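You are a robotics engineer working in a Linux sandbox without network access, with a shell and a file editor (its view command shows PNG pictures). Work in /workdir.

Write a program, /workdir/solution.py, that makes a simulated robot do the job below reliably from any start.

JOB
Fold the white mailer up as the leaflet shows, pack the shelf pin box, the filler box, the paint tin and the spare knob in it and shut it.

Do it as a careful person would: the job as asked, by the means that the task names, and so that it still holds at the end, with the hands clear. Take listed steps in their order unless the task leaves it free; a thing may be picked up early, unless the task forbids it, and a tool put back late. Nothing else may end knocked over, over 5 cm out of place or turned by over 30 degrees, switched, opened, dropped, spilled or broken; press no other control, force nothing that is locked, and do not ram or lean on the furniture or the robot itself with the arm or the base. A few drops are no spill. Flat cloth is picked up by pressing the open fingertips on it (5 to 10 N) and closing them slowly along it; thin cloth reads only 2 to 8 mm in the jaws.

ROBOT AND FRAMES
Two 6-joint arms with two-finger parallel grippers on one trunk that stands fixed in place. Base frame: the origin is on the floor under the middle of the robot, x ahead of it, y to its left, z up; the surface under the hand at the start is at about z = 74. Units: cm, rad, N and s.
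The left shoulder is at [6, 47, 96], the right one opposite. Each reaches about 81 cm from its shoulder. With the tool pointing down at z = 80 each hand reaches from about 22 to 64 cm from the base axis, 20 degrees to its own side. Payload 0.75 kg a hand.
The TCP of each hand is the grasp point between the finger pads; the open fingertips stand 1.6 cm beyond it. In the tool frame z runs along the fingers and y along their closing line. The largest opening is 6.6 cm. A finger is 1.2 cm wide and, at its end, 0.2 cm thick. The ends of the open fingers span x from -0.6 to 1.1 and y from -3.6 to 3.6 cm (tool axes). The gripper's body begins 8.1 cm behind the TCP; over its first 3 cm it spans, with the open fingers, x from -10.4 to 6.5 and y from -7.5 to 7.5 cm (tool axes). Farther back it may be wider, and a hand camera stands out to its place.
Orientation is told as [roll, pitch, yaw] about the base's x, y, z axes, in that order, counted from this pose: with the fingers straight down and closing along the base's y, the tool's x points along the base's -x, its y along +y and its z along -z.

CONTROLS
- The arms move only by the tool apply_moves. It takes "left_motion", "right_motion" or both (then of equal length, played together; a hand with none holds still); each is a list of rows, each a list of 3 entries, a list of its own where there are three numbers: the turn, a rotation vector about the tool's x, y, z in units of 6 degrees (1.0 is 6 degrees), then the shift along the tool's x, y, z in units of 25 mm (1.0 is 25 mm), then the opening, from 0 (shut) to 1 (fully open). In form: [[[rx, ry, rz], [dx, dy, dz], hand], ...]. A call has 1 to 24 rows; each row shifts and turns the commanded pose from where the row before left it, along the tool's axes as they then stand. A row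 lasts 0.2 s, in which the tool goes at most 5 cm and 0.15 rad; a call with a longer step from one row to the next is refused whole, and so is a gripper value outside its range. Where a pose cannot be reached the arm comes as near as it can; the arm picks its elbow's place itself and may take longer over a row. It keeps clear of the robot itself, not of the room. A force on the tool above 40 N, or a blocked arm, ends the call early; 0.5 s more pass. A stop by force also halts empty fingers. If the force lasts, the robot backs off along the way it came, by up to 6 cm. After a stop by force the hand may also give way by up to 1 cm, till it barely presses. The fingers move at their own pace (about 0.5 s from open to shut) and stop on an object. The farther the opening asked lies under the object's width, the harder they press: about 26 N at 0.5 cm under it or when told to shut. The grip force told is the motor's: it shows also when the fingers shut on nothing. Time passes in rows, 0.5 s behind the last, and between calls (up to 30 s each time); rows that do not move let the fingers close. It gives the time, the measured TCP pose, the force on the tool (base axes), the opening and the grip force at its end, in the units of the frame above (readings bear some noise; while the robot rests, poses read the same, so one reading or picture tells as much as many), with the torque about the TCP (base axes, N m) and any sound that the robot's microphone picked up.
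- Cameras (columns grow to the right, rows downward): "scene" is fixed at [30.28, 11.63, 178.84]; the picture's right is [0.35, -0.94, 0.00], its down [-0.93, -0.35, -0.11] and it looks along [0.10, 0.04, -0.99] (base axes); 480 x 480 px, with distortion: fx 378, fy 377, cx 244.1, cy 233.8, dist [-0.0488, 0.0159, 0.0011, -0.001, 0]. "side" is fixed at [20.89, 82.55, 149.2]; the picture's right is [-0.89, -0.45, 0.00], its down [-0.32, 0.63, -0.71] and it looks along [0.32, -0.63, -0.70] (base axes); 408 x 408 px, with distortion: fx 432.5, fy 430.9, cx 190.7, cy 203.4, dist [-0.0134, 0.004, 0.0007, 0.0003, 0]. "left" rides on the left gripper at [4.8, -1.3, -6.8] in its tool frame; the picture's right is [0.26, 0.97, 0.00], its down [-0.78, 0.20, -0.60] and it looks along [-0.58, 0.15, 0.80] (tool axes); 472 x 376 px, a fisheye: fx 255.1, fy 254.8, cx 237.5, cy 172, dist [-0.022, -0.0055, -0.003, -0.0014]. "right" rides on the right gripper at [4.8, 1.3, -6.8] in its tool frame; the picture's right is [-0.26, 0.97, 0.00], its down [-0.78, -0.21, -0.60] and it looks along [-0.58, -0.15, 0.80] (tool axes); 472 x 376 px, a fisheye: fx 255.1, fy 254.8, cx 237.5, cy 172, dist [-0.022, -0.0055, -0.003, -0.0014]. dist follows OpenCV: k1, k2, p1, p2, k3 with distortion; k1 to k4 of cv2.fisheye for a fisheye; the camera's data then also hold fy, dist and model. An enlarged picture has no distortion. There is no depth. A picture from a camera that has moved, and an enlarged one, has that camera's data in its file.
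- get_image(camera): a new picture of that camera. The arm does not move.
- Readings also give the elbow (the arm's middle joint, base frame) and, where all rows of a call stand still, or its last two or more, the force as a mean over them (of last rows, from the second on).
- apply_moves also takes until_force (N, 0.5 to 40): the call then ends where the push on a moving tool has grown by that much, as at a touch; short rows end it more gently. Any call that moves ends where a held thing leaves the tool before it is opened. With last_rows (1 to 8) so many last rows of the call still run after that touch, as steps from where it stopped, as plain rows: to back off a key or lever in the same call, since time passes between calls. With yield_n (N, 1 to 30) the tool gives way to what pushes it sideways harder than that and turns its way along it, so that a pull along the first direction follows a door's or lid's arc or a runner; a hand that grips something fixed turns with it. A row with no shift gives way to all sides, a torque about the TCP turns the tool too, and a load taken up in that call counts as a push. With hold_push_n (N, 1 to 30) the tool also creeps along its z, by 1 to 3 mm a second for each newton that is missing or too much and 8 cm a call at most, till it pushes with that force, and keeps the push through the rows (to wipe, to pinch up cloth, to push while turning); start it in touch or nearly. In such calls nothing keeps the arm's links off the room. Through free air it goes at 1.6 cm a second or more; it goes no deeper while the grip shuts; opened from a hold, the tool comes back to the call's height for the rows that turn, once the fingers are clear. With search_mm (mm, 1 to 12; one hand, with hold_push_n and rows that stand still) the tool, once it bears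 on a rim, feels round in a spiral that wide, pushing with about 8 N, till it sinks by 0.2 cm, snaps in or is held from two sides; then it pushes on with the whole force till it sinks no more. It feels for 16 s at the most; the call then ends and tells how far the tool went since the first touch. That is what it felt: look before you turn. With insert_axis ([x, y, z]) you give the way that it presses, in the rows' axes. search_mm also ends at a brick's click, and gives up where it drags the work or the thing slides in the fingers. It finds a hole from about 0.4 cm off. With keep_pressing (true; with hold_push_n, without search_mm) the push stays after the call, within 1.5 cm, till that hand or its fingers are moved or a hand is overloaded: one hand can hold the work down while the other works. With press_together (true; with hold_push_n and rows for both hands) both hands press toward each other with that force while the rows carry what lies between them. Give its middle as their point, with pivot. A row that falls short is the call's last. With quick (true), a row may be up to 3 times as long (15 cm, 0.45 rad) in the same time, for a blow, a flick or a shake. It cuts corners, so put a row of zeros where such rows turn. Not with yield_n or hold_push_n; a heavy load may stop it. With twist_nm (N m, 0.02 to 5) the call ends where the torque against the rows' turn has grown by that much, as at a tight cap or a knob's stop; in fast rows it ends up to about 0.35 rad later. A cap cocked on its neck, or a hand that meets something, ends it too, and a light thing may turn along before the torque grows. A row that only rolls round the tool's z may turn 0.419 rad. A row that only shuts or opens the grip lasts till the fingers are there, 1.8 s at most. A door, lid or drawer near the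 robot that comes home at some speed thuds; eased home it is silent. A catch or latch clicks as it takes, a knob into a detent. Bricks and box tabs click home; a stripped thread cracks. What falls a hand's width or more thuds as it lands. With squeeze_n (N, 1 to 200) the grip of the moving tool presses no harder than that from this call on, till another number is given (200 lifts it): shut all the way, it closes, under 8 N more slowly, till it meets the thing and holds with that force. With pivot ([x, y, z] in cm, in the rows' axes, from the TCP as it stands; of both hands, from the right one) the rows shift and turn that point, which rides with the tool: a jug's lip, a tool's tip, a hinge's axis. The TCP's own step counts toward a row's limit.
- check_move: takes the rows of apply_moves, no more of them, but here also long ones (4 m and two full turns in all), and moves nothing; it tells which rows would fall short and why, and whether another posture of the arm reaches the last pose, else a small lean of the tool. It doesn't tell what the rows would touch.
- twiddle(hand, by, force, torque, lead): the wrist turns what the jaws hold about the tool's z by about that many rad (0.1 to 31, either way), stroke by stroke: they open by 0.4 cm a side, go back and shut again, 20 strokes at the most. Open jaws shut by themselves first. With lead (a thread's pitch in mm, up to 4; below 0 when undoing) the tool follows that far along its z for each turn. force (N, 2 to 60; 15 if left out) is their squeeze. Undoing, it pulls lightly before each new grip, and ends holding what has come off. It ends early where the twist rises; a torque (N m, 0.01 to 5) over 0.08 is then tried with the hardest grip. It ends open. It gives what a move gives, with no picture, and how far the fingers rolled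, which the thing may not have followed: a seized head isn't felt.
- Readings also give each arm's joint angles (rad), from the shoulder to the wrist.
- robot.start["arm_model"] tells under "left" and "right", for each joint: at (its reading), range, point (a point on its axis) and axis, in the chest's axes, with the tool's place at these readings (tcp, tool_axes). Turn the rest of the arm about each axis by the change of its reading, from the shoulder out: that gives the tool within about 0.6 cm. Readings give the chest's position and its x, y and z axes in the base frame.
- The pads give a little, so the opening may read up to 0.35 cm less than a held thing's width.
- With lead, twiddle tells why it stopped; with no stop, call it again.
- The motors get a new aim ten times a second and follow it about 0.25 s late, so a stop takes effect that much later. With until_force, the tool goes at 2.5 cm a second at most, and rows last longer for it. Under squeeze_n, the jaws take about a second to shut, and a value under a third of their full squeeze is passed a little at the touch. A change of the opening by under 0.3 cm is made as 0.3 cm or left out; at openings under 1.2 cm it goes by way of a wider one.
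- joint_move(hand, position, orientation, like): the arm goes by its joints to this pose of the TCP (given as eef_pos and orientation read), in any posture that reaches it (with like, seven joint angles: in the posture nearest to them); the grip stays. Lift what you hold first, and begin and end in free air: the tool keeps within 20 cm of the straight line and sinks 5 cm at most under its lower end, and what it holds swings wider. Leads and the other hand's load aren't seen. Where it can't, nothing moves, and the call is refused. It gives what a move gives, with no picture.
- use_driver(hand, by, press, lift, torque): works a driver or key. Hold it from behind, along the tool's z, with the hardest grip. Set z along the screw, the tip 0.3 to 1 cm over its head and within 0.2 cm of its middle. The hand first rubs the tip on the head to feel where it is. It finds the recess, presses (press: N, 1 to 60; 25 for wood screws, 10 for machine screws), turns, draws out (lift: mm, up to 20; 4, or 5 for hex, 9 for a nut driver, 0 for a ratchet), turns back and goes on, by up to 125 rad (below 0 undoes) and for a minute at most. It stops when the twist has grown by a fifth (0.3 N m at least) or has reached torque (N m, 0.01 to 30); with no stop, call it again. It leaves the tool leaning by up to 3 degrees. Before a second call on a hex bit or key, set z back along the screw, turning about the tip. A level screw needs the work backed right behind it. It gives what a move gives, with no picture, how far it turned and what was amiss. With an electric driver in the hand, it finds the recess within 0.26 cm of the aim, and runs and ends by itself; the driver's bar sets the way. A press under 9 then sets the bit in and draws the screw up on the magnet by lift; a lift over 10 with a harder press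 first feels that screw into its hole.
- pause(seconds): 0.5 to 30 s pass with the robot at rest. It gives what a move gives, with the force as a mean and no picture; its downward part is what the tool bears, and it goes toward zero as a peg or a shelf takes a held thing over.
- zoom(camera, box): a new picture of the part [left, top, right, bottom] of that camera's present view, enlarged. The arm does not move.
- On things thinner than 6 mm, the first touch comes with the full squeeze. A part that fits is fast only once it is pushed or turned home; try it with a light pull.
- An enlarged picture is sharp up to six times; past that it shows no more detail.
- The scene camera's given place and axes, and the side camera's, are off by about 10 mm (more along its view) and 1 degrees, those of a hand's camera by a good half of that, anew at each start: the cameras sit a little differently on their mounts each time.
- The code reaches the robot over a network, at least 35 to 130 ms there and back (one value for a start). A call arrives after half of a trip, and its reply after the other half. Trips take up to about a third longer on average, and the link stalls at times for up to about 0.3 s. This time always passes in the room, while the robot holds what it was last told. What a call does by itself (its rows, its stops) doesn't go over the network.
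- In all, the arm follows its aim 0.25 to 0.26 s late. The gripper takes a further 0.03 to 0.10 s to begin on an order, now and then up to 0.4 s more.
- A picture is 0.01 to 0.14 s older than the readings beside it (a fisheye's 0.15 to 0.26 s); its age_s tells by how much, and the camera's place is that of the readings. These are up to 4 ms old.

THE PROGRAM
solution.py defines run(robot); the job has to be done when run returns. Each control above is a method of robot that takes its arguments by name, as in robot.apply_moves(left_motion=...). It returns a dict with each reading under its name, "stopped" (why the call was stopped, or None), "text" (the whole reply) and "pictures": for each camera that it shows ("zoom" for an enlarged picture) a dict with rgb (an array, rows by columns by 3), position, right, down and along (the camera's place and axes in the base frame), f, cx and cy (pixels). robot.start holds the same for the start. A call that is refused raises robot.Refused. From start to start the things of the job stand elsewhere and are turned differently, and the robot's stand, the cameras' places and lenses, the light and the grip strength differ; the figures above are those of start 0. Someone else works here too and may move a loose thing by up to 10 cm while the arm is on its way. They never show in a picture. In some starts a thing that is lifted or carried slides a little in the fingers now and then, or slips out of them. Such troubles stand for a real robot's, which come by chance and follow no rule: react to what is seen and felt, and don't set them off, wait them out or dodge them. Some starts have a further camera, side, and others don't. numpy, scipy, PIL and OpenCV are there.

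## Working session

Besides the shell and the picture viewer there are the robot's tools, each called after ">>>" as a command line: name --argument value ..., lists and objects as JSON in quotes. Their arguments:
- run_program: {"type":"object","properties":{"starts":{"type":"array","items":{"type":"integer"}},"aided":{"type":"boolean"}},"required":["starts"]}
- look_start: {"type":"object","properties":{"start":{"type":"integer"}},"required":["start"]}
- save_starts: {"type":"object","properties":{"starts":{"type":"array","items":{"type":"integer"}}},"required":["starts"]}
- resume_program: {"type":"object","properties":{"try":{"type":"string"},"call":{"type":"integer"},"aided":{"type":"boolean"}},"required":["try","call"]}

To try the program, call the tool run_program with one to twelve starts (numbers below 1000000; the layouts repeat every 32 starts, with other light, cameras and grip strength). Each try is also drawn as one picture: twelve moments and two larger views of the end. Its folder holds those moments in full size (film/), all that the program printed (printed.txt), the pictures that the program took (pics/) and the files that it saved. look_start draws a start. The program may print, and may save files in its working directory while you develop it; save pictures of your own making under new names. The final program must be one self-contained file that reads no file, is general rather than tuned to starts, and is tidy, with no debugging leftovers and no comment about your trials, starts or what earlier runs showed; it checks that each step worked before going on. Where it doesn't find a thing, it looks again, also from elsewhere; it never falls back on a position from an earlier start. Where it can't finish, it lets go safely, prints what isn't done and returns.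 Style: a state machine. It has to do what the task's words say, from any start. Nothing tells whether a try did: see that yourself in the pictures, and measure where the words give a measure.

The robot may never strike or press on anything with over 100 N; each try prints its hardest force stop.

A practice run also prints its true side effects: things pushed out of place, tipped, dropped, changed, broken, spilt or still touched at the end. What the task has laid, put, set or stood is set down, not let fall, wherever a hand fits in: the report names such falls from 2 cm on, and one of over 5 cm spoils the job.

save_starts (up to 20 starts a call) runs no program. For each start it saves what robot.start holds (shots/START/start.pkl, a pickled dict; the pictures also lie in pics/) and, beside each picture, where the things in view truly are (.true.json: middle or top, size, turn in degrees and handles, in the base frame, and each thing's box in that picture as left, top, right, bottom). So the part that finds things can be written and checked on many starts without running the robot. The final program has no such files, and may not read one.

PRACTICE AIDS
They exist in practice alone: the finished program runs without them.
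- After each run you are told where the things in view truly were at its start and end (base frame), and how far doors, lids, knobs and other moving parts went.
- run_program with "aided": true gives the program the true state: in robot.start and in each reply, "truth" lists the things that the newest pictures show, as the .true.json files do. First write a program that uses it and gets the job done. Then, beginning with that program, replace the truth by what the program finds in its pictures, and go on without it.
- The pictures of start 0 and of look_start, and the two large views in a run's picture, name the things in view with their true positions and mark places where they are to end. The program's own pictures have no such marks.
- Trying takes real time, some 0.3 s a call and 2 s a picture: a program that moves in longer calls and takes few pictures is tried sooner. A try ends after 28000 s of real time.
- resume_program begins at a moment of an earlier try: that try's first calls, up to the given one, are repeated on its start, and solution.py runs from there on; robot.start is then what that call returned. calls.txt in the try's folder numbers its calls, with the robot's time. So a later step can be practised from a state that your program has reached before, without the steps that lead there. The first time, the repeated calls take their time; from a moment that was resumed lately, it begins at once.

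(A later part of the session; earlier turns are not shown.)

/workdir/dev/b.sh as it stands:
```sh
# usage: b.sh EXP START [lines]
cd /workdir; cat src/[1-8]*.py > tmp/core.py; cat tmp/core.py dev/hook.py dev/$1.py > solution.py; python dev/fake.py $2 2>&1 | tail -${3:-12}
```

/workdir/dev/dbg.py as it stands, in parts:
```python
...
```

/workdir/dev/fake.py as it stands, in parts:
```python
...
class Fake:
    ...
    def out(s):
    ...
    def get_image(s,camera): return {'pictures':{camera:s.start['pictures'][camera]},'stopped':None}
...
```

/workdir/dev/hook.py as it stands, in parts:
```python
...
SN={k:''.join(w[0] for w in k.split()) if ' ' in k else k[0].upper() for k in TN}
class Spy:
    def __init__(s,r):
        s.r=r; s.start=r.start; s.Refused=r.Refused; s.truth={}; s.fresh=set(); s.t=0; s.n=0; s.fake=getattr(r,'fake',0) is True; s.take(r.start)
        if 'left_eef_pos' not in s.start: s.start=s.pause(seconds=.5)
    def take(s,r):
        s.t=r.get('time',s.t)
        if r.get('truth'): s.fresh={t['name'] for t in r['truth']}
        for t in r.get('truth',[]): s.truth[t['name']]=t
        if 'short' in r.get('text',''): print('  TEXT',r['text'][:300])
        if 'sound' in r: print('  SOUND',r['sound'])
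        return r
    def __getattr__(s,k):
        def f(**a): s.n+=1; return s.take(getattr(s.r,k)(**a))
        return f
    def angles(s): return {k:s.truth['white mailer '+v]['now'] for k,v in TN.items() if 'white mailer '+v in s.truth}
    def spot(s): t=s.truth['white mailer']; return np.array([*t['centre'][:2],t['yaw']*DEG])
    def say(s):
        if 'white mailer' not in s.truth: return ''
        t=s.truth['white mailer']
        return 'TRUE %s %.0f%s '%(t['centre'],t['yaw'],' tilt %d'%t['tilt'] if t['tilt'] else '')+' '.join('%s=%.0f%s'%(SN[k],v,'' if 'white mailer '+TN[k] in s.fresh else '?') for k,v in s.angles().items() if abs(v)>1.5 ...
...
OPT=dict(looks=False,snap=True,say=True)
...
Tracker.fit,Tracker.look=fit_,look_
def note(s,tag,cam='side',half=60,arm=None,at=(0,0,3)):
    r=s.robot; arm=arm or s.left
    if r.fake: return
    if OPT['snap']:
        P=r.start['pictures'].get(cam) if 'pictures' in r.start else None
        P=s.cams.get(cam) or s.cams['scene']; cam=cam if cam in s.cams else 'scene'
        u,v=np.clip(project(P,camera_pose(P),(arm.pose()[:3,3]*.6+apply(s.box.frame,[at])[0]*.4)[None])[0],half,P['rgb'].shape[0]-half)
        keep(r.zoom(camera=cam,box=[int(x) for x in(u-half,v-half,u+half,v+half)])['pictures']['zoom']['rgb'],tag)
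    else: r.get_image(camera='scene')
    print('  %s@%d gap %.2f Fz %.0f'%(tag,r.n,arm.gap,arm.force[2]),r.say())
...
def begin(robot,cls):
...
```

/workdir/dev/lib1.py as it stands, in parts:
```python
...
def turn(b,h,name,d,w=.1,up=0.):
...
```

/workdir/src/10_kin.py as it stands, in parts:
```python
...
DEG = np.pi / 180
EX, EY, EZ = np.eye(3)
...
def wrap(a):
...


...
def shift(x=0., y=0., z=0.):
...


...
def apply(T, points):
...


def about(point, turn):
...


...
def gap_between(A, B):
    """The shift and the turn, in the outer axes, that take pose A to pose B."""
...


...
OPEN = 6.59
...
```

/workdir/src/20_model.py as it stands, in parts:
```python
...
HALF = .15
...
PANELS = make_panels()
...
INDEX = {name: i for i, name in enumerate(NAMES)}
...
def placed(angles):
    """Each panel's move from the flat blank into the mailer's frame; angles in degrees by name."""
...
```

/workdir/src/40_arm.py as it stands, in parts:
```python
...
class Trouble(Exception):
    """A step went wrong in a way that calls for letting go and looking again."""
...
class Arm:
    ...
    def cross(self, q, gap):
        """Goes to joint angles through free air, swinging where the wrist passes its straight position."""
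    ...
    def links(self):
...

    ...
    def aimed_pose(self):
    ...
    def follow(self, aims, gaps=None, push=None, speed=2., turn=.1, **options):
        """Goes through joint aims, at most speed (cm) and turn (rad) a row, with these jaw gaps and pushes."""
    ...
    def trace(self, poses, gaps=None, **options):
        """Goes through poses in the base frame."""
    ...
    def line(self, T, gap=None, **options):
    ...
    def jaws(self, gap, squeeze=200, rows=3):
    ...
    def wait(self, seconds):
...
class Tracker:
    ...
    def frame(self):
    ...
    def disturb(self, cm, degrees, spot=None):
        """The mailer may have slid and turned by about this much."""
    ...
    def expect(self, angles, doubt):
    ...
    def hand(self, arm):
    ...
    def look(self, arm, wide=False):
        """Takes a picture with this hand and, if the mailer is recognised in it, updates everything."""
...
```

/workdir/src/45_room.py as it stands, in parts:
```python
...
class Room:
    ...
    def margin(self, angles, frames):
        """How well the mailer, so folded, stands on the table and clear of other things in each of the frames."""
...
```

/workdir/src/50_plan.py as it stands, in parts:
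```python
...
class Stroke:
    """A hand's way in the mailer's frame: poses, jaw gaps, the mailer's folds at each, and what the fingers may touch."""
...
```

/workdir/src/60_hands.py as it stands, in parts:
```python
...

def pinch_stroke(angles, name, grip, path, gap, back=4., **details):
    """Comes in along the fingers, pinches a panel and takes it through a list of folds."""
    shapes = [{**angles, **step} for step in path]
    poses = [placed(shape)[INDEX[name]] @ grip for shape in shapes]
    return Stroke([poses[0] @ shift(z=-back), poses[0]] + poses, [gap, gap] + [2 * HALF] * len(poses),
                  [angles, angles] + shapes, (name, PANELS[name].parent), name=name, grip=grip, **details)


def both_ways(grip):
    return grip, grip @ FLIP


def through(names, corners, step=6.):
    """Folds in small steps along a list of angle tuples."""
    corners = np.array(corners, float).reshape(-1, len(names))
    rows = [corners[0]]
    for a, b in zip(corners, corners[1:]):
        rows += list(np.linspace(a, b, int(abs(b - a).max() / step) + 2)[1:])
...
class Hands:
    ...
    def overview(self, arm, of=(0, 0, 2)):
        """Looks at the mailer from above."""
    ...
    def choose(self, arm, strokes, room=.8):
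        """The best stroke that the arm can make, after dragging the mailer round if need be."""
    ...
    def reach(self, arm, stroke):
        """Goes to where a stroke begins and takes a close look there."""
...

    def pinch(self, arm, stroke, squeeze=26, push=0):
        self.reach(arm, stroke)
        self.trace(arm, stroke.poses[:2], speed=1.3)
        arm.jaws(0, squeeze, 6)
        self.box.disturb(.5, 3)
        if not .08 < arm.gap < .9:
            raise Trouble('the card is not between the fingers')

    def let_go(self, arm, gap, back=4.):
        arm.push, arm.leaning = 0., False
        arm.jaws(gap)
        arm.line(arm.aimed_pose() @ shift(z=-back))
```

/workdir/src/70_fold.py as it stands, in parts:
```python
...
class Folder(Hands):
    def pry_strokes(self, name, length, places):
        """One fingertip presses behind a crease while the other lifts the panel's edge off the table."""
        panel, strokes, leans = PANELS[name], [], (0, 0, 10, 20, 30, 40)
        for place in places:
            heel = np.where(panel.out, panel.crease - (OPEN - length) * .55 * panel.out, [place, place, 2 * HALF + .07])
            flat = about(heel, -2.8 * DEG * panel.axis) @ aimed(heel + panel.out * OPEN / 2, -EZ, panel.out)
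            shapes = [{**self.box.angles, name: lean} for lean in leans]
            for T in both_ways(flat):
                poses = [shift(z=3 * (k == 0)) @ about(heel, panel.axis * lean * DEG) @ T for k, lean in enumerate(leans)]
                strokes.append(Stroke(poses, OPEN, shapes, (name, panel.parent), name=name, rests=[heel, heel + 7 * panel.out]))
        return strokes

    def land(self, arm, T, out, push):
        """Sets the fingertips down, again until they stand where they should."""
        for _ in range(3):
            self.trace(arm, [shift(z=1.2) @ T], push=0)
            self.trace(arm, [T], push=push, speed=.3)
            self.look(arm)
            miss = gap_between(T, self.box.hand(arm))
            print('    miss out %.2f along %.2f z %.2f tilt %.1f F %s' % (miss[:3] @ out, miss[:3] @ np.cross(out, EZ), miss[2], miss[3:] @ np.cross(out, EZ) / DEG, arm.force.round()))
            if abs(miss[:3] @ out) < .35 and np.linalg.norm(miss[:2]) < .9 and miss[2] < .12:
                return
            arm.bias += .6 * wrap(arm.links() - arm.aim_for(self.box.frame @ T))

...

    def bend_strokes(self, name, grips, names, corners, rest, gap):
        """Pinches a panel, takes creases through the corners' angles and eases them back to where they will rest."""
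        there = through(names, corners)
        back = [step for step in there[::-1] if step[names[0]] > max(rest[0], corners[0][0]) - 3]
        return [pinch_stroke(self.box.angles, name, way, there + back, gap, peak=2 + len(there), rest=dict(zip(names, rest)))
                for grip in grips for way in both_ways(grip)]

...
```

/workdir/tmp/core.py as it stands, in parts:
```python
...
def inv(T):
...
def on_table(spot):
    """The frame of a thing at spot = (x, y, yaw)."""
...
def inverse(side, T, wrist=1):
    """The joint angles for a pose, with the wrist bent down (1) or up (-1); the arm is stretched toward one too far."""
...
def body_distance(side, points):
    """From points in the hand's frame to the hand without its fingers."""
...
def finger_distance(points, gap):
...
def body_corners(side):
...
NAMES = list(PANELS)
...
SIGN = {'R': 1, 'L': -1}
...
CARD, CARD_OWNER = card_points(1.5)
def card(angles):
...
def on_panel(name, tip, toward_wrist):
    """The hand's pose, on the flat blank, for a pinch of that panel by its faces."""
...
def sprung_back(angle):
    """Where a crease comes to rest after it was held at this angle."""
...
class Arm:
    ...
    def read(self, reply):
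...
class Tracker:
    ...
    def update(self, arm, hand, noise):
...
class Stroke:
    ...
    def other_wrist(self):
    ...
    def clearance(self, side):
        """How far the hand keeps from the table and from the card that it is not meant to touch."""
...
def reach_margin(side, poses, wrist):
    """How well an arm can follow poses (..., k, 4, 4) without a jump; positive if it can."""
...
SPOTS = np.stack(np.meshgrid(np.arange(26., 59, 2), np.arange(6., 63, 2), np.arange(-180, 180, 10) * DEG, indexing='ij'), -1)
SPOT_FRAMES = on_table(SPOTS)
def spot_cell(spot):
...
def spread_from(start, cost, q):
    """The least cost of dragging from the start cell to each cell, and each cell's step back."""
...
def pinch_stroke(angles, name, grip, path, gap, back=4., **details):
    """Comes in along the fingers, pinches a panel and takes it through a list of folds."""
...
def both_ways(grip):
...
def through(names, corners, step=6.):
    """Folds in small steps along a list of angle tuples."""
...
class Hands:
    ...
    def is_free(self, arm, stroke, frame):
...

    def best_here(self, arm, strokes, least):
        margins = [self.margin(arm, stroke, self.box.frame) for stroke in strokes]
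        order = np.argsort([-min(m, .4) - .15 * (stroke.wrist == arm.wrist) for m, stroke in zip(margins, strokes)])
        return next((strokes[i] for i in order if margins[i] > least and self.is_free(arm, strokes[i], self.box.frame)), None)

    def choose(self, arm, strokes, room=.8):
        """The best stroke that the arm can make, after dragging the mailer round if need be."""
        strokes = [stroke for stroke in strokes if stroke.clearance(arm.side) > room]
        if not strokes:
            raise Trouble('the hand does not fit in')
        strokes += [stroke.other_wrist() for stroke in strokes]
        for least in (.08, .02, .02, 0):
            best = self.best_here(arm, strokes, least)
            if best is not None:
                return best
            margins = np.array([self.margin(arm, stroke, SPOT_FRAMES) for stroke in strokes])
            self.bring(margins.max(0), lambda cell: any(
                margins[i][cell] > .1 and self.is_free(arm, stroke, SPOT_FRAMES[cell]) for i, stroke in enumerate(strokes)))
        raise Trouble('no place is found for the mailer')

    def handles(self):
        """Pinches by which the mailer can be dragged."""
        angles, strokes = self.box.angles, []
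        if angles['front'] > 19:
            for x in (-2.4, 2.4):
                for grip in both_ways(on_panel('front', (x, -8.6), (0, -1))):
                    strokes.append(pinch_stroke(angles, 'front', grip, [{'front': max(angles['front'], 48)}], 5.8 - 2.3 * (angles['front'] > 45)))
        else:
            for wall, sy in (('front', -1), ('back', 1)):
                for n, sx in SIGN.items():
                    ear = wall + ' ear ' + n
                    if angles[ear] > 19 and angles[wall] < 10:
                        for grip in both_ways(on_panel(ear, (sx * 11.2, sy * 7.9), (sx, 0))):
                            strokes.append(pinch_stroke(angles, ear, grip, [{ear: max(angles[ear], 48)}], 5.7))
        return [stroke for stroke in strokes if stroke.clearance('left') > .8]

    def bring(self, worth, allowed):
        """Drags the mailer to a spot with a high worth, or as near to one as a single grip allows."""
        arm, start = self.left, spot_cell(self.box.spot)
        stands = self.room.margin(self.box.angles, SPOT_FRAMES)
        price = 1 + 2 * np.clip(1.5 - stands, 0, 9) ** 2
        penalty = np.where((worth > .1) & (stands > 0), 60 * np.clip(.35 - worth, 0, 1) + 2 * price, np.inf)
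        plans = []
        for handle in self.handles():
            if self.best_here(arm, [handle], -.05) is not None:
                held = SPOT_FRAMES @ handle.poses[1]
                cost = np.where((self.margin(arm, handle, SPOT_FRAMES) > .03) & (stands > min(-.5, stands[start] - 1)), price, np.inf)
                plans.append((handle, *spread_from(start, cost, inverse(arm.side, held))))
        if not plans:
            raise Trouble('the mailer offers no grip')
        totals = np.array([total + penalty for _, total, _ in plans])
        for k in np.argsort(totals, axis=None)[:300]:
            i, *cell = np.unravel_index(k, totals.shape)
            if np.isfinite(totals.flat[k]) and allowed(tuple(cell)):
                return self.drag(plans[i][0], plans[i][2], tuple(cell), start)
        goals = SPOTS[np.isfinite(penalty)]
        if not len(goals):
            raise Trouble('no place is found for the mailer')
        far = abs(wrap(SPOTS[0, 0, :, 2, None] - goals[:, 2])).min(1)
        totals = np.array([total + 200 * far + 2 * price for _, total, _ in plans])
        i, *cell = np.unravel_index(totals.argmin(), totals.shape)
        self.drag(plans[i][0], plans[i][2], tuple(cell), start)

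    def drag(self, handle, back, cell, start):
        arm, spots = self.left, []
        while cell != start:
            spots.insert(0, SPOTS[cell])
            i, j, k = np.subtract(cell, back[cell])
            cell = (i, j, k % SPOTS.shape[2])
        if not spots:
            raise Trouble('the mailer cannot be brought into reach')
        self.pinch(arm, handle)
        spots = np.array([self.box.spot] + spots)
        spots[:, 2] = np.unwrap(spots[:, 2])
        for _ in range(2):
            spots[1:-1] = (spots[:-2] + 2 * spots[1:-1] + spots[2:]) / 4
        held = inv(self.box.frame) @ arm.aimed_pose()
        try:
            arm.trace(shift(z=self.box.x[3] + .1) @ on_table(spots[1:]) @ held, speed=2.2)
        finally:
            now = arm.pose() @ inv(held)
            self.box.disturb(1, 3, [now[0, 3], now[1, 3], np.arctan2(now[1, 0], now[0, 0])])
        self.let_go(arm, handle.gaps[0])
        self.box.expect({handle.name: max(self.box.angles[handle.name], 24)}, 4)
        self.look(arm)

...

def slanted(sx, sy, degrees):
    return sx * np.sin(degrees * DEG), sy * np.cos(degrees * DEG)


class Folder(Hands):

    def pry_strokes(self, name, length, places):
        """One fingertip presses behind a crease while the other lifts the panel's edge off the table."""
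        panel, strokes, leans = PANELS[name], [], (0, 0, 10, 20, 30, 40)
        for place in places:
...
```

```bash
cd /workdir
cat > dev/t8.py <<'EOF'
exec(open('/workdir/dev/dbg.py').read())
j=begin(Fake(29),Folder)
SP=SPOTS[::2,::2]; FR=on_table(SP)
def sv2(s,tag,st,least=.7):
    c0=s.clearance('left')
    if c0<least: return
    for br in(1,-1):
        m=reach_margin('left',FR[...,None,:,:]@s.poses[s.keys],br); ms=np.where(st>0,m,-1); ok=(ms>.1).sum((0,1))
        if ok.sum()>3: print('%-30s'%tag,'b%+d'%br,'c%.1f'%c0,'%.2f'%ms.max(),'%4d'%ok.sum(),''.join('.' if k==0 else '+' if k<5 else '#' for k in ok))
print(' '*50+'-180     -90      0        90')
if __name__=='__main__':
  for wall,sy,opts in(('back',1,[((10.8,9.4),l,t) for l in(42,47,52) for t in(125,130,135)]),('front',-1,[((10,9.3),l,147) for l in(0,10,20)])):
   for n in 'R':
    ear=wall+' ear '+n; sx=SIGN[n]
    for tip,lam,top in opts:
        j.box.angles={**dict.fromkeys(NAMES[1:],0.),'front':88,'front ear R':25,wall:39,ear:31}; st=j.room.margin(j.box.angles,FR)
        path=through((wall,ear),[(39+9*(sy<0),31),(65,22),(92,8),(123,3),(top,2)])
        for f,g in enumerate(both_ways(on_panel(ear,(sx*tip[0],sy*tip[1]),slanted(sx,sy,lam)))):
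            sv2(pinch_stroke(j.box.angles,ear,g,path,4),'%s %s l%d top%d f%d'%(wall,n,lam,top,f),st,.3)
EOF
python dev/t8.py
```

```text
begin TRUE [46.4, 25.6, 74.1] -66 
                                                  -180     -90      0        90
back R l42 top125 f0           b-1 c0.8 0.32   78 ..+.#####+................+####.....
back R l42 top130 f0           b-1 c0.8 0.32   62 ..+.####++.................+###.....
back R l42 top135 f0           b-1 c0.8 0.32   40 ..+..###++..................+##.....
back R l47 top125 f0           b-1 c1.4 0.41  114 ++++#####+................+####.....
back R l47 top130 f0           b-1 c1.4 0.38   99 ++++#####+................++###.....
back R l47 top135 f0           b-1 c1.0 0.33   71 ++++.####+..................###.....
back R l52 top125 f0           b-1 c2.0 0.43  135 ++++######+...............+####+...+
back R l52 top125 f1           b+1 c0.4 0.43  209 ...+#######+.............#######....
back R l52 top130 f0           b-1 c1.7 0.37  110 ++++.#####+...............++###+...+
back R l52 top135 f0           b-1 c0.7 0.36   91 ++++.#####+.................###+...+
front R l0 top147 f0           b+1 c0.9 0.26   41 ...............######+..............
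front R l0 top147 f1           b+1 c0.9 0.42  180 ####+.........................+#####
front R l10 top147 f0          b+1 c0.6 0.17   11 .................++++...............
front R l10 top147 f1          b+1 c0.6 0.25   64 ###+..........................++####
```

```bash
cd /workdir && cat > dev/ed.py <<'EOF'
def sub(f,a,b,c=1):
    f='/workdir/'+f; s=open(f).read(); assert a in s,(f,a); open(f,'w').write(s.replace(a,b,c))
def cut(f,a,b,new):
    f='/workdir/'+f; s=open(f).read(); i=s.index(a); j=s.index(b,i) if b else len(s); open(f,'w').write(s[:i]+new+s[j:])
K,M,V,A,R,P,H,F,HK='src/10_kin.py src/20_model.py src/30_vision.py src/40_arm.py src/45_room.py src/50_plan.py src/60_hands.py src/70_fold.py dev/hook.py'.split()
EOF
python - <<'EOF'
exec(open('/workdir/dev/ed.py').read())
cut(H,"def pinch_stroke(","def both_ways",'''def pinch_stroke(angles, name, grip, path, gap, back=4., **details):
    """Comes in along the fingers, pinches a panel and takes it through a list of folds.

    Where a step has a wider gap, the outer finger alone bears on the panel, and the hand may lag behind its turn.
    """
    shapes, poses = [{**angles, **step} for step in path], []
    gaps = [step.get('gap', 2 * HALF) for step in path]
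    for step, shape, wide in zip(path, shapes, gaps):
        moves, crease = placed(shape), next(iter(step), name)
        T = moves[INDEX[name]] @ grip
        lag = moves[INDEX[crease], :3, :3] @ PANELS[crease].axis * step.get('lag', 0) * DEG
        poses.append(about(T[:3, 3], -lag) @ T @ shift(y=grip[2, 1] * (wide / 2 - HALF)))
    return Stroke([poses[0] @ shift(z=-back), poses[0]] + poses, [gap, gap] + gaps,
                  [angles, angles] + shapes, (name, PANELS[name].parent), name=name, **details)


''')
cut(H,"    def pinch(self","    def let_go",'''    def pinch(self, arm, stroke):
        self.reach(arm, stroke)
        self.trace(arm, stroke.poses[:2], speed=1.3)
        arm.jaws(0, 26, 6)
        self.box.disturb(.5, 3)
        if not .08 < arm.gap < .9:
            raise Trouble('the card is not between the fingers')

    def carry_out(self, arm, stroke, part, **options):
        self.trace(arm, stroke.poses[part], np.where(stroke.gaps[part] > .31, stroke.gaps[part], 0), **options)

''')
open('/workdir/'+H,'a').write('''
    def back_off(self, arm):
        """Lets go of whatever the hand has and draws it up."""
        arm.push, arm.leaning = 0., False
        arm.command, arm.aim = arm.reading, arm.links()
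        for step in (lambda: arm.jaws(min(OPEN, arm.gap + 2.5)), arm.resync,
                     lambda: arm.line(shift(z=2) @ arm.aimed_pose() @ shift(z=-5))):
            try:
                step()
            except (Trouble, self.robot.Refused) as trouble:
                print('While backing off:', trouble)
''')
cut(F,"    def land(","    def bend_strokes",'''    def land(self, arm, T, out):
        """Sets the fingertips down with a firm push, again until they stand where they should."""
        for _ in range(3):
            self.trace(arm, [shift(z=1.2) @ T], push=0)
            self.trace(arm, [T], push=7, speed=.3)
            arm.follow([arm.aim], push=np.clip(arm.push + .6 * (20 - arm.force[2]), 0, 12))
            servo = wrap(arm.links() - arm.aim)
            self.look(arm)
            miss = gap_between(T, self.box.hand(arm))
            print('    miss out %.2f along %.2f z %.2f tilt %.1f F %s push %.0f' % (miss[:3] @ out, miss[:3] @ np.cross(out, EZ), miss[2], miss[3:] @ np.cross(out, EZ) / DEG, arm.force.round(), arm.push))
            if -.35 < miss[:3] @ out < .85 and np.linalg.norm(miss[:2]) < 1.1 and miss[2] < .17:
                return
            arm.bias += .3 * servo

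    def pry(self, stroke):
        arm, panel, box = self.left, PANELS[stroke.name], self.box
        before = box.angles[stroke.name]
        self.reach(arm, stroke)
        self.land(arm, stroke.poses[1], panel.out)
        arm.leaning = True
        arm.jaws(2.6, 12, 5)
        T = arm.aimed_pose()
        heel = apply(T, [[0, -arm.gap / 2 * np.sign(stroke.poses[1, :3, 1] @ panel.out), 0]])[0]
        axis = box.frame[:3, :3] @ panel.axis
        arm.trace([shift(z=.15 * np.sin(a)) @ about(heel, axis * a) @ T for a in np.r_[2, np.linspace(6, 38, 7)] * DEG])
        arm.wait(2)
        self.note('lifted', snap=False)
        arm.push, arm.leaning = 0., False
        T = arm.aimed_pose()
        arm.trace([shift(z=z) @ T for z in (.5, 1, 1.5)] + [shift(z=3) @ T @ shift(z=-2)], [2.6, 2.6, OPEN, OPEN])
        box.disturb(1, 4)
        box.expect({stroke.name: max(before + 6, 12)}, 9)
        self.look(arm)

''')
cut(F,"    def bend_strokes",None,'''    def bend_strokes(self, name, grips, names, there, back, rest, gap):
        """Pinches a panel, takes creases through the angles there and eases them back to where they will rest."""
        there, back = through(names, there), through(names, there[-1:] + back)
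        return [pinch_stroke(self.box.angles, name, way, there + back, gap, peak=2 + len(there), rest=dict(zip(names, rest)))
                for grip in grips for way in both_ways(grip)]

    def bend(self, stroke, push=6):
        arm, box = self.left, self.box
        self.pinch(arm, stroke)
        self.note('pinched')
        shut = 2 + (stroke.gaps[2:stroke.peak] < .31).sum()
        self.carry_out(arm, stroke, slice(2, shut), push=push)
        if shut < stroke.peak:
            self.note('handover')
            self.carry_out(arm, stroke, slice(shut, stroke.peak), speed=.6)
        arm.wait(5)
        self.note('peak')
        self.carry_out(arm, stroke, slice(stroke.peak, None), push=push / 2)
        self.note('eased')
        self.let_go(arm, stroke.gaps[0])
        box.disturb(1, 5)
        box.expect(stroke.rest, 8)
        self.look(arm)

    def wall_strokes(self, wall, n):
        """Stands a wall up by its raised ear: first half way, then well past upright, with the ear flattened."""
        ear, sx, sy = wall + ' ear ' + n, SIGN[n], PANELS[wall].out[1]
        now, raised = self.box.angles[wall], self.box.angles[ear]
        if now < 30:
            grips = [on_panel(ear, (sx * 11.3, sy * 8.5), slanted(sx, sy, slant)) for slant in (60, 70)]
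            return self.bend_strokes(ear, grips, [wall, ear], [(now, 52), (now + 10, 54), (70, 54)], [(38, 40)], (41, 31), 5.8)
        there = [(now, raised, 0, .3), (max(now, 80), 15, 0, .3), (95, 7, 0, .3), (131, 2, 0, .3),
                 (137, 2, 12, 1.6), (153, 1, 38, 3)]
        grips = [on_panel(ear, (sx * 10.8, sy * 9.4), slanted(sx, sy, 49))]
        return self.bend_strokes(ear, grips, [wall, ear, 'lag', 'gap'], there, [(125, 3, 12, 3), (85, 15, 0, 3)], (88, 25), 4)
''')
sub(F,"panel.crease - (OPEN - length) * .55 * panel.out","panel.crease - (OPEN - length) * .68 * panel.out")
sub(HK,"def note(s,tag,cam='side',half=60,arm=None,at=(0,0,3)):","def note(s,tag,cam='side',half=60,arm=None,at=(0,0,3),snap=True):")
sub(HK,"    if OPT['snap']:","    if OPT['snap'] and snap:")
sub(HK,"    else: r.get_image(camera='scene')","    else: r.get_image(camera=arm.side)")
sub(HK,"class Spy:","""_print=print; LOG=open('log.txt','w')
def print(*a,**k): _print(*a,**k,file=LOG,flush=True)
class Spy:""")
sub('dev/b.sh',"| tail -${3:-12}","| tail -8; tail -${3:-12} tmp/log.txt")
EOF
cat > dev/e2.py <<'EOF'
def walls(j):
    A=lambda k:j.box.angles[k]
    for wall in('front','back'):
        for k in range(9):
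            if A(wall)>83: break
            n=max('LR',key=lambda n:A(wall+' ear '+n)); ear=wall+' ear '+n
            try:
                if A(ear)<20 and A(wall)<30:
                    S=[s for m in(n if A(ear)>3 else 'LR') for s in j.pry_strokes(wall+' ear '+m,5.05,(7.8*PANELS[wall].out[1],))]
                    s=j.choose(j.left,S); print('pry',s.name); j.pry(s)
                else: s=j.choose(j.left,j.wall_strokes(wall,n)); print('bend',ear,s.wrist); j.bend(s)
            except Trouble as t:
                print('TROUBLE',t); j.note('trouble'); j.back_off(j.left); j.box.disturb(3,10); j.box.expect({wall:A(wall),ear:A(ear)},25); j.overview(j.left)
        else: raise SystemExit('wall failed')
def run(robot):
    j=begin(robot,Folder); walls(j); OPT['looks']=True; j.overview(j.left)
EOF
for n in 29 24; do time sh dev/b.sh e2 $n 30 | grep -v -e miss ; done
```

```text
wall failed
begin TRUE [46.4, 25.6, 74.1] -66 
pry front ear L
drag by front ear L to [  42.   26. -110.]
bend front ear L 1
TROUBLE the mailer offers no grip
TROUBLE the mailer offers no grip
TROUBLE the mailer offers no grip
TROUBLE the mailer offers no grip
TROUBLE the mailer offers no grip
TROUBLE the mailer offers no grip
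TROUBLE the mailer offers no grip
wall failed
begin TRUE [41.7, 33.4, 74.1] -77 
pry front ear L
drag by front ear L to [  42.   34. -110.]
bend front ear L 1
TROUBLE the mailer offers no grip
TROUBLE the mailer offers no grip
TROUBLE the mailer offers no grip
TROUBLE the mailer offers no grip
TROUBLE the mailer offers no grip
TROUBLE the mailer offers no grip
TROUBLE the mailer offers no grip
real	0m13.431s
user	0m10.899s
sys	0m2.716s

real	0m12.929s
user	0m10.589s
sys	0m2.532s
```

```bash
cd /workdir && python - <<'EOF'
exec(open('/workdir/dev/ed.py').read())
cut(H,"    def handles(self):","        stands = self.room.margin",'''    def handles(self):
        """The best pinches by which the mailer can be dragged from where it lies."""
        angles, options = self.box.angles, []
        if angles['front'] > 19:
            options += [('front', (x, -8.8), (0, -1), max(angles['front'], 50)) for x in (-2.4, 2.4)]
        for wall, sy in (('front', -1), ('back', 1)):
            for n, sx in SIGN.items():
                ear = wall + ' ear ' + n
                if angles['front'] < 70 and max(angles[ear], angles[wall]) > 19:
                    options += [(ear, (sx * 11.3, sy * 8.5), slanted(sx, sy, slant), max(angles[ear], 52 * (angles[wall] < 30)))
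                                for slant in (90, 60, 40)]
        strokes = [pinch_stroke(angles, name, grip, [{name: angle}], 5.8 if angle > angles[name] + 10 else 4)
                   for name, tip, toward, angle in options for grip in both_ways(on_panel(name, tip, toward))]
        strokes = [stroke for stroke in strokes if stroke.clearance('left') > .8]
        return self.possible_here(self.left, strokes + [stroke.other_wrist() for stroke in strokes], -.05)[:5]

    def bring(self, worth, allowed):
        """Drags the mailer to a spot with a high worth, or as near to one as a single grip allows."""
        arm, start = self.left, spot_cell(self.box.spot)
''')
cut(H,"            if self.best_here(arm, [handle], -.05)","        if not plans:",'''            usable = (self.margin(arm, handle, SPOT_FRAMES) > .03) & (stands > min(-.5, stands[start] - 1))
            held = inverse(arm.side, SPOT_FRAMES @ handle.poses[1], handle.wrist)
            plans.append((handle, *spread_from(start, np.where(usable, price, np.inf), held)))
''')
sub(H,"def best_here(","def possible_here(")
sub(H,"return next((strokes[i] for i in order if margins[i] > least and self.is_free(arm, strokes[i], self.box.frame)), None)","return [strokes[i] for i in order if margins[i] > least and self.is_free(arm, strokes[i], self.box.frame)]")
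sub(H,'''            best = self.best_here(arm, strokes, least)
            if best is not None:
                return best
''','''            for stroke in self.possible_here(arm, strokes, least):
                return stroke
''')
sub(H,"self.box.expect({handle.name: max(self.box.angles[handle.name], 24)}, 4)","self.box.expect({handle.name: max(self.box.angles[handle.name], sprung_back(handle.shapes[-1][handle.name]))}, 4)")
cut(F,"def slanted","class Folder","")
sub(H,"def both_ways","def slanted(sx, sy, degrees):\n    return sx * np.sin(degrees * DEG), sy * np.cos(degrees * DEG)\n\n\ndef both_ways")
EOF
for n in 29 24; do time sh dev/b.sh e2 $n 30 | grep -v -e miss ; done
```

```text
wall failed
begin TRUE [46.4, 25.6, 74.1] -66 
pry front ear L
drag by front ear L to [  42.   26. -110.]
bend front ear L 1
drag by front ear L to [ 46.  24. -90.]
bend front ear L -1
pry back ear L
drag by front to [ 42.  24. -90.]
bend back ear L 1
TROUBLE the hand does not fit in
TROUBLE the hand does not fit in
TROUBLE the hand does not fit in
TROUBLE the hand does not fit in
TROUBLE the hand does not fit in
TROUBLE the hand does not fit in
TROUBLE the hand does not fit in
wall failed
begin TRUE [41.7, 33.4, 74.1] -77 
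pry front ear L
drag by front ear L to [  42.   34. -110.]
bend front ear L 1
drag by front ear L to [ 44.  32. -90.]
bend front ear L -1
pry back ear L
bend back ear L 1
TROUBLE the hand does not fit in
TROUBLE the hand does not fit in
TROUBLE the hand does not fit in
TROUBLE the hand does not fit in
TROUBLE the hand does not fit in
TROUBLE the hand does not fit in
TROUBLE the hand does not fit in
real	0m26.817s
user	0m23.735s
sys	0m3.259s

real	0m12.929s
user	0m11.613s
sys	0m1.479s
```

```bash
cd /workdir && cat src/[1-8]*.py > tmp/core.py && cat >> dev/dbg.py <<'EOF'
def why(s,side='left',every=None):
    """clearance per key pose, and the nearest panel"""
    out=[]
    for k in (s.keys if every is None else range(0,len(s.poses),every)):
        pts=apply(inv(s.poses[k]),card(s.shapes[k])); un=~np.isin(CARD_OWNER,[INDEX[n] for n in s.touch])
        b=body_distance(side,pts)-HALF; f=np.where(un,finger_distance(pts,s.gaps[k])-HALF+.5,9); t=apply(s.poses[k],body_corners(side))[:,2].min()
        v,w=min((t,'table'),(b.min(),'b:'+SN.get(NAMES[CARD_OWNER[b.argmin()]],'floor')),(f.min(),'f:'+SN.get(NAMES[CARD_OWNER[f.argmin()]],'floor')))
        out.append('%d:%.1f%s'%(k,v,w))
    return ' '.join(out)
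print=_print
EOF
cat > dev/t10.py <<'EOF'
exec(open('/workdir/dev/dbg.py').read())
j=begin(Fake(29),Folder)
for n in 'LR':
    j.box.angles.update({'front':88,'front ear L':25,'back':41,'back ear '+n:31})
    for s in j.wall_strokes('back',n): print(n,s.peak,why(s))
EOF
python dev/t10.py
```

```text
begin TRUE [46.4, 25.6, 74.1] -66 
L 28 0:3.5f:wL 3:0.8b:wL 6:0.6b:wL 9:0.4b:wL 12:0.3b:wL 15:0.3b:wL 18:0.3b:wL 22:0.1table 25:-0.3table 28:-0.5table 31:0.2f:feL 34:0.3b:wL 37:0.2b:wL 40:0.4b:wL
L 28 0:3.5f:wL 3:2.1f:wL 6:1.9f:wL 9:1.7f:wL 12:1.6f:wL 15:1.7f:wL 18:1.7f:wL 22:0.6f:feL 25:-0.0f:feL 28:-0.3f:feL 31:0.2f:feL 34:1.5f:feL 37:1.7f:wL 40:1.7f:wL
R 28 0:3.5f:wR 3:2.1f:wR 6:1.9f:wR 9:1.7f:wR 12:1.6f:wR 15:1.7f:wR 18:1.7f:wR 22:1.7f:wR 25:1.1f:feR 28:0.6f:feR 31:1.6f:oR 34:2.1f:wR 37:1.7f:wR 40:1.7f:wR
R 28 0:3.5f:wR 3:2.1b:wR 6:1.6b:wR 9:1.1b:wR 12:0.5b:wR 15:0.4b:wR 18:0.3b:wR 22:0.1table 25:-0.3table 28:-0.5table 31:0.3table 34:0.2b:wR 37:1.1b:wR 40:2.3b:wR
```

```bash
cd /workdir && python - <<'EOF'
exec(open('/workdir/dev/ed.py').read())
sub(F,"(137, 2, 12, 1.6), (153, 1, 38, 3)]","(137, 2, 14, 1.4), (153, 1, 45, 2.2)]")
sub(F,"there, [(125, 3, 12, 3), (85, 15, 0, 3)], (88, 25), 4)","there, [(125, 3, 15, 2.2), (85, 15, 0, 2.2)], (88, 25), 4)")
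sub(H,"def choose(self, arm, strokes, room=.8):","def choose(self, arm, strokes, room=.5):")
EOF
cat src/[1-8]*.py > tmp/core.py; python dev/t10.py | cut -c1-200;  sh dev/b.sh e2 29 30 | grep -v -e miss
```

```text
begin TRUE [46.4, 25.6, 74.1] -66 
L 29 0:3.5f:wL 3:0.8b:wL 6:0.6b:wL 10:0.4b:wL 13:0.3b:wL 16:0.3b:wL 19:0.3b:wL 23:0.2table 26:0.1table 29:-0.0table 32:0.6table 36:0.9b:wL 39:0.2b:wL 42:0.4b:wL
L 29 0:3.5f:wL 3:2.1f:wL 6:1.9f:wL 10:1.7f:wL 13:1.6f:wL 16:1.7f:wL 19:1.6b:iL 23:0.9f:feL 26:0.7f:feL 29:0.5f:feL 32:1.1f:wL 36:2.2f:wL 39:1.7f:wL 42:1.7f:wL
R 29 0:3.5f:wR 3:2.1f:wR 6:1.9f:wR 10:1.7f:wR 13:1.6f:wR 16:1.7f:wR 19:1.7f:wR 23:1.4f:wR 26:0.9f:wR 29:0.8f:wR 32:1.1f:wR 36:2.2f:wR 39:1.7f:wR 42:1.7f:wR
R 29 0:3.5f:wR 3:2.1b:wR 6:1.6b:wR 10:0.9b:wR 13:0.5b:wR 16:0.4b:wR 19:0.3b:wR 23:0.2table 26:0.1table 29:-0.0table 32:0.6table 36:0.3b:wR 39:0.5b:wR 42:2.0b:wR
FAKE ok 103 calls 111.00000000000104
begin TRUE [46.4, 25.6, 74.1] -66 
pry front ear L
drag by front ear L to [  42.   26. -110.]
bend front ear L 1
drag by front ear L to [ 46.  24. -90.]
bend front ear L -1
pry back ear L
drag by front to [ 42.  24. -90.]
bend back ear L 1
bend back ear L -1
```

>>> run_program --starts '[29]' --aided true

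```text
start 29: the program crashed; ended at 506 s after 278 calls; force stops 0; side effects: none; picture: runs/037_start29/film.png
truly, at the start (base frame, cm): white mailer middle [46.4, 25.6, 74.1], turned -66.0 degrees; shelf pin box middle [46.0, -19.1, 75.4], turned 152.0 degrees; white mailer inside top [46.8, 25.8, 74.3], turned -66.0 degrees; filler box middle [39.9, -14.3, 75.3], turned -125.0 degrees; paint tin middle [51.1, -10.9, 75.5], turned 148.0 degrees; spare knob middle [44.9, -6.6, 75.5], turned 148.0 degrees; white mailer front wall middle [38.9, 22.2, 74.1], turned to 0.0 degrees (shut 90.0, open 0.0); white mailer right front ear middle [43.4, 12.3, 74.1], turned to -0.0 degrees (shut 90.0, open 0.0); white mailer right outer wall middle [51.3, 14.9, 74.1], turned to -0.0 degrees (shut 90.0, open 0.0); white mailer left front ear middle [34.5, 32.1, 74.1], turned to -0.0 degrees (shut 90.0, open 0.0); white mailer right wall top middle [52.6, 11.9, 74.1], turned to 0.0 degrees (shut 90.0, open 0.0); white mailer left outer wall middle [41.6, 36.3, 74.1], turned to -0.0 degrees (shut 90.0, open 0.0); white mailer back wall middle [54.0, 29.0, 74.1], turned to -0.0 degrees (shut 90.0, open 0.0); white mailer right inner wall middle [53.9, 9.0, 74.1], turned to 0.0 degrees (shut 90.0, open 0.0); white mailer right back ear middle [58.3, 19.1, 74.1], turned to 0.0 degrees (shut 90.0, open 0.0); shallow blue tray middle [45.4, -13.0, 74.7], turned 148.0 degrees
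truly, at the end (base frame, cm): white mailer middle [55.3, 62.9, 74.1], turned 67.0 degrees; shelf pin box middle [46.0, -19.1, 75.4], turned 152.0 degrees; white mailer inside top [54.9, 63.1, 74.3], turned 67.0 degrees; filler box middle [39.9, -14.3, 75.3], turned -125.0 degrees; paint tin middle [51.1, -10.9, 75.5], turned 148.0 degrees; spare knob middle [44.9, -6.6, 75.5], turned 148.0 degrees; white mailer left back ear middle [45.8, 55.4, 77.0], turned to 20.4 degrees (shut 90.0, open 0.0); white mailer left lid wing middle [42.4, 57.8, 84.3], turned to 0.7 degrees (shut 90.0, open 0.0); white mailer left wall top middle [49.3, 49.2, 74.2], turned to 1.0 degrees (shut 90.0, open 0.0); white mailer left inner wall middle [48.1, 46.2, 74.2], turned to 0.5 degrees (shut 90.0, open 0.0); white mailer left outer wall middle [50.6, 52.1, 74.2], turned to 0.0 degrees (shut 90.0, open 0.0); white mailer left front ear middle [56.6, 50.6, 76.9], turned to 14.4 degrees (shut 90.0, open 0.0); white mailer lid middle [46.3, 66.8, 84.3], turned to -0.2 degrees (shut 90.0, open 0.0); white mailer back wall middle [49.3, 65.5, 76.8], turned to 66.5 degrees (shut 90.0, open 0.0); white mailer tuck flap middle [43.4, 68.1, 91.4], turned to -0.0 degrees (shut 90.0, open 0.0); white mailer front wall middle [61.4, 60.3, 76.7], turned to 63.3 degrees (shut 90.0, open 0.0)
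truly, parts that move: white mailer front wall turns from 90 (shut) to 0 (open) degrees: 0 at the start, 0 to 132.1 on the way, 63.3 at the end; white mailer right front ear turns from 90 (shut) to 0 (open) degrees: -0 at the start, -0.1 to 0.5 on the way, -0.1 at the end; white mailer right outer wall turns from 90 (shut) to 0 (open) degrees: -0 at the start, -0 to 0.8 on the way, 0.7 at the end; white mailer left front ear turns from 90 (shut) to 0 (open) degrees: -0 at the start, -0 to 57.1 on the way, 14.4 at the end; white mailer right wall top turns from 90 (shut) to 0 (open) degrees: 0 at the start, 0 to 0 on the way, 0 at the end; white mailer left outer wall turns from 90 (shut) to 0 (open) degrees: -0 at the start, -3.2 to 1.1 on the way, 0 at the end; white mailer back wall turns from 90 (shut) to 0 (open) degrees: -0 at the start, -0.1 to 132.4 on the way, 66.5 at the end; white mailer right inner wall turns from 90 (shut) to 0 (open) degrees: 0 at the start, 0 to 0 on the way, 0 at the end
wall failed
```

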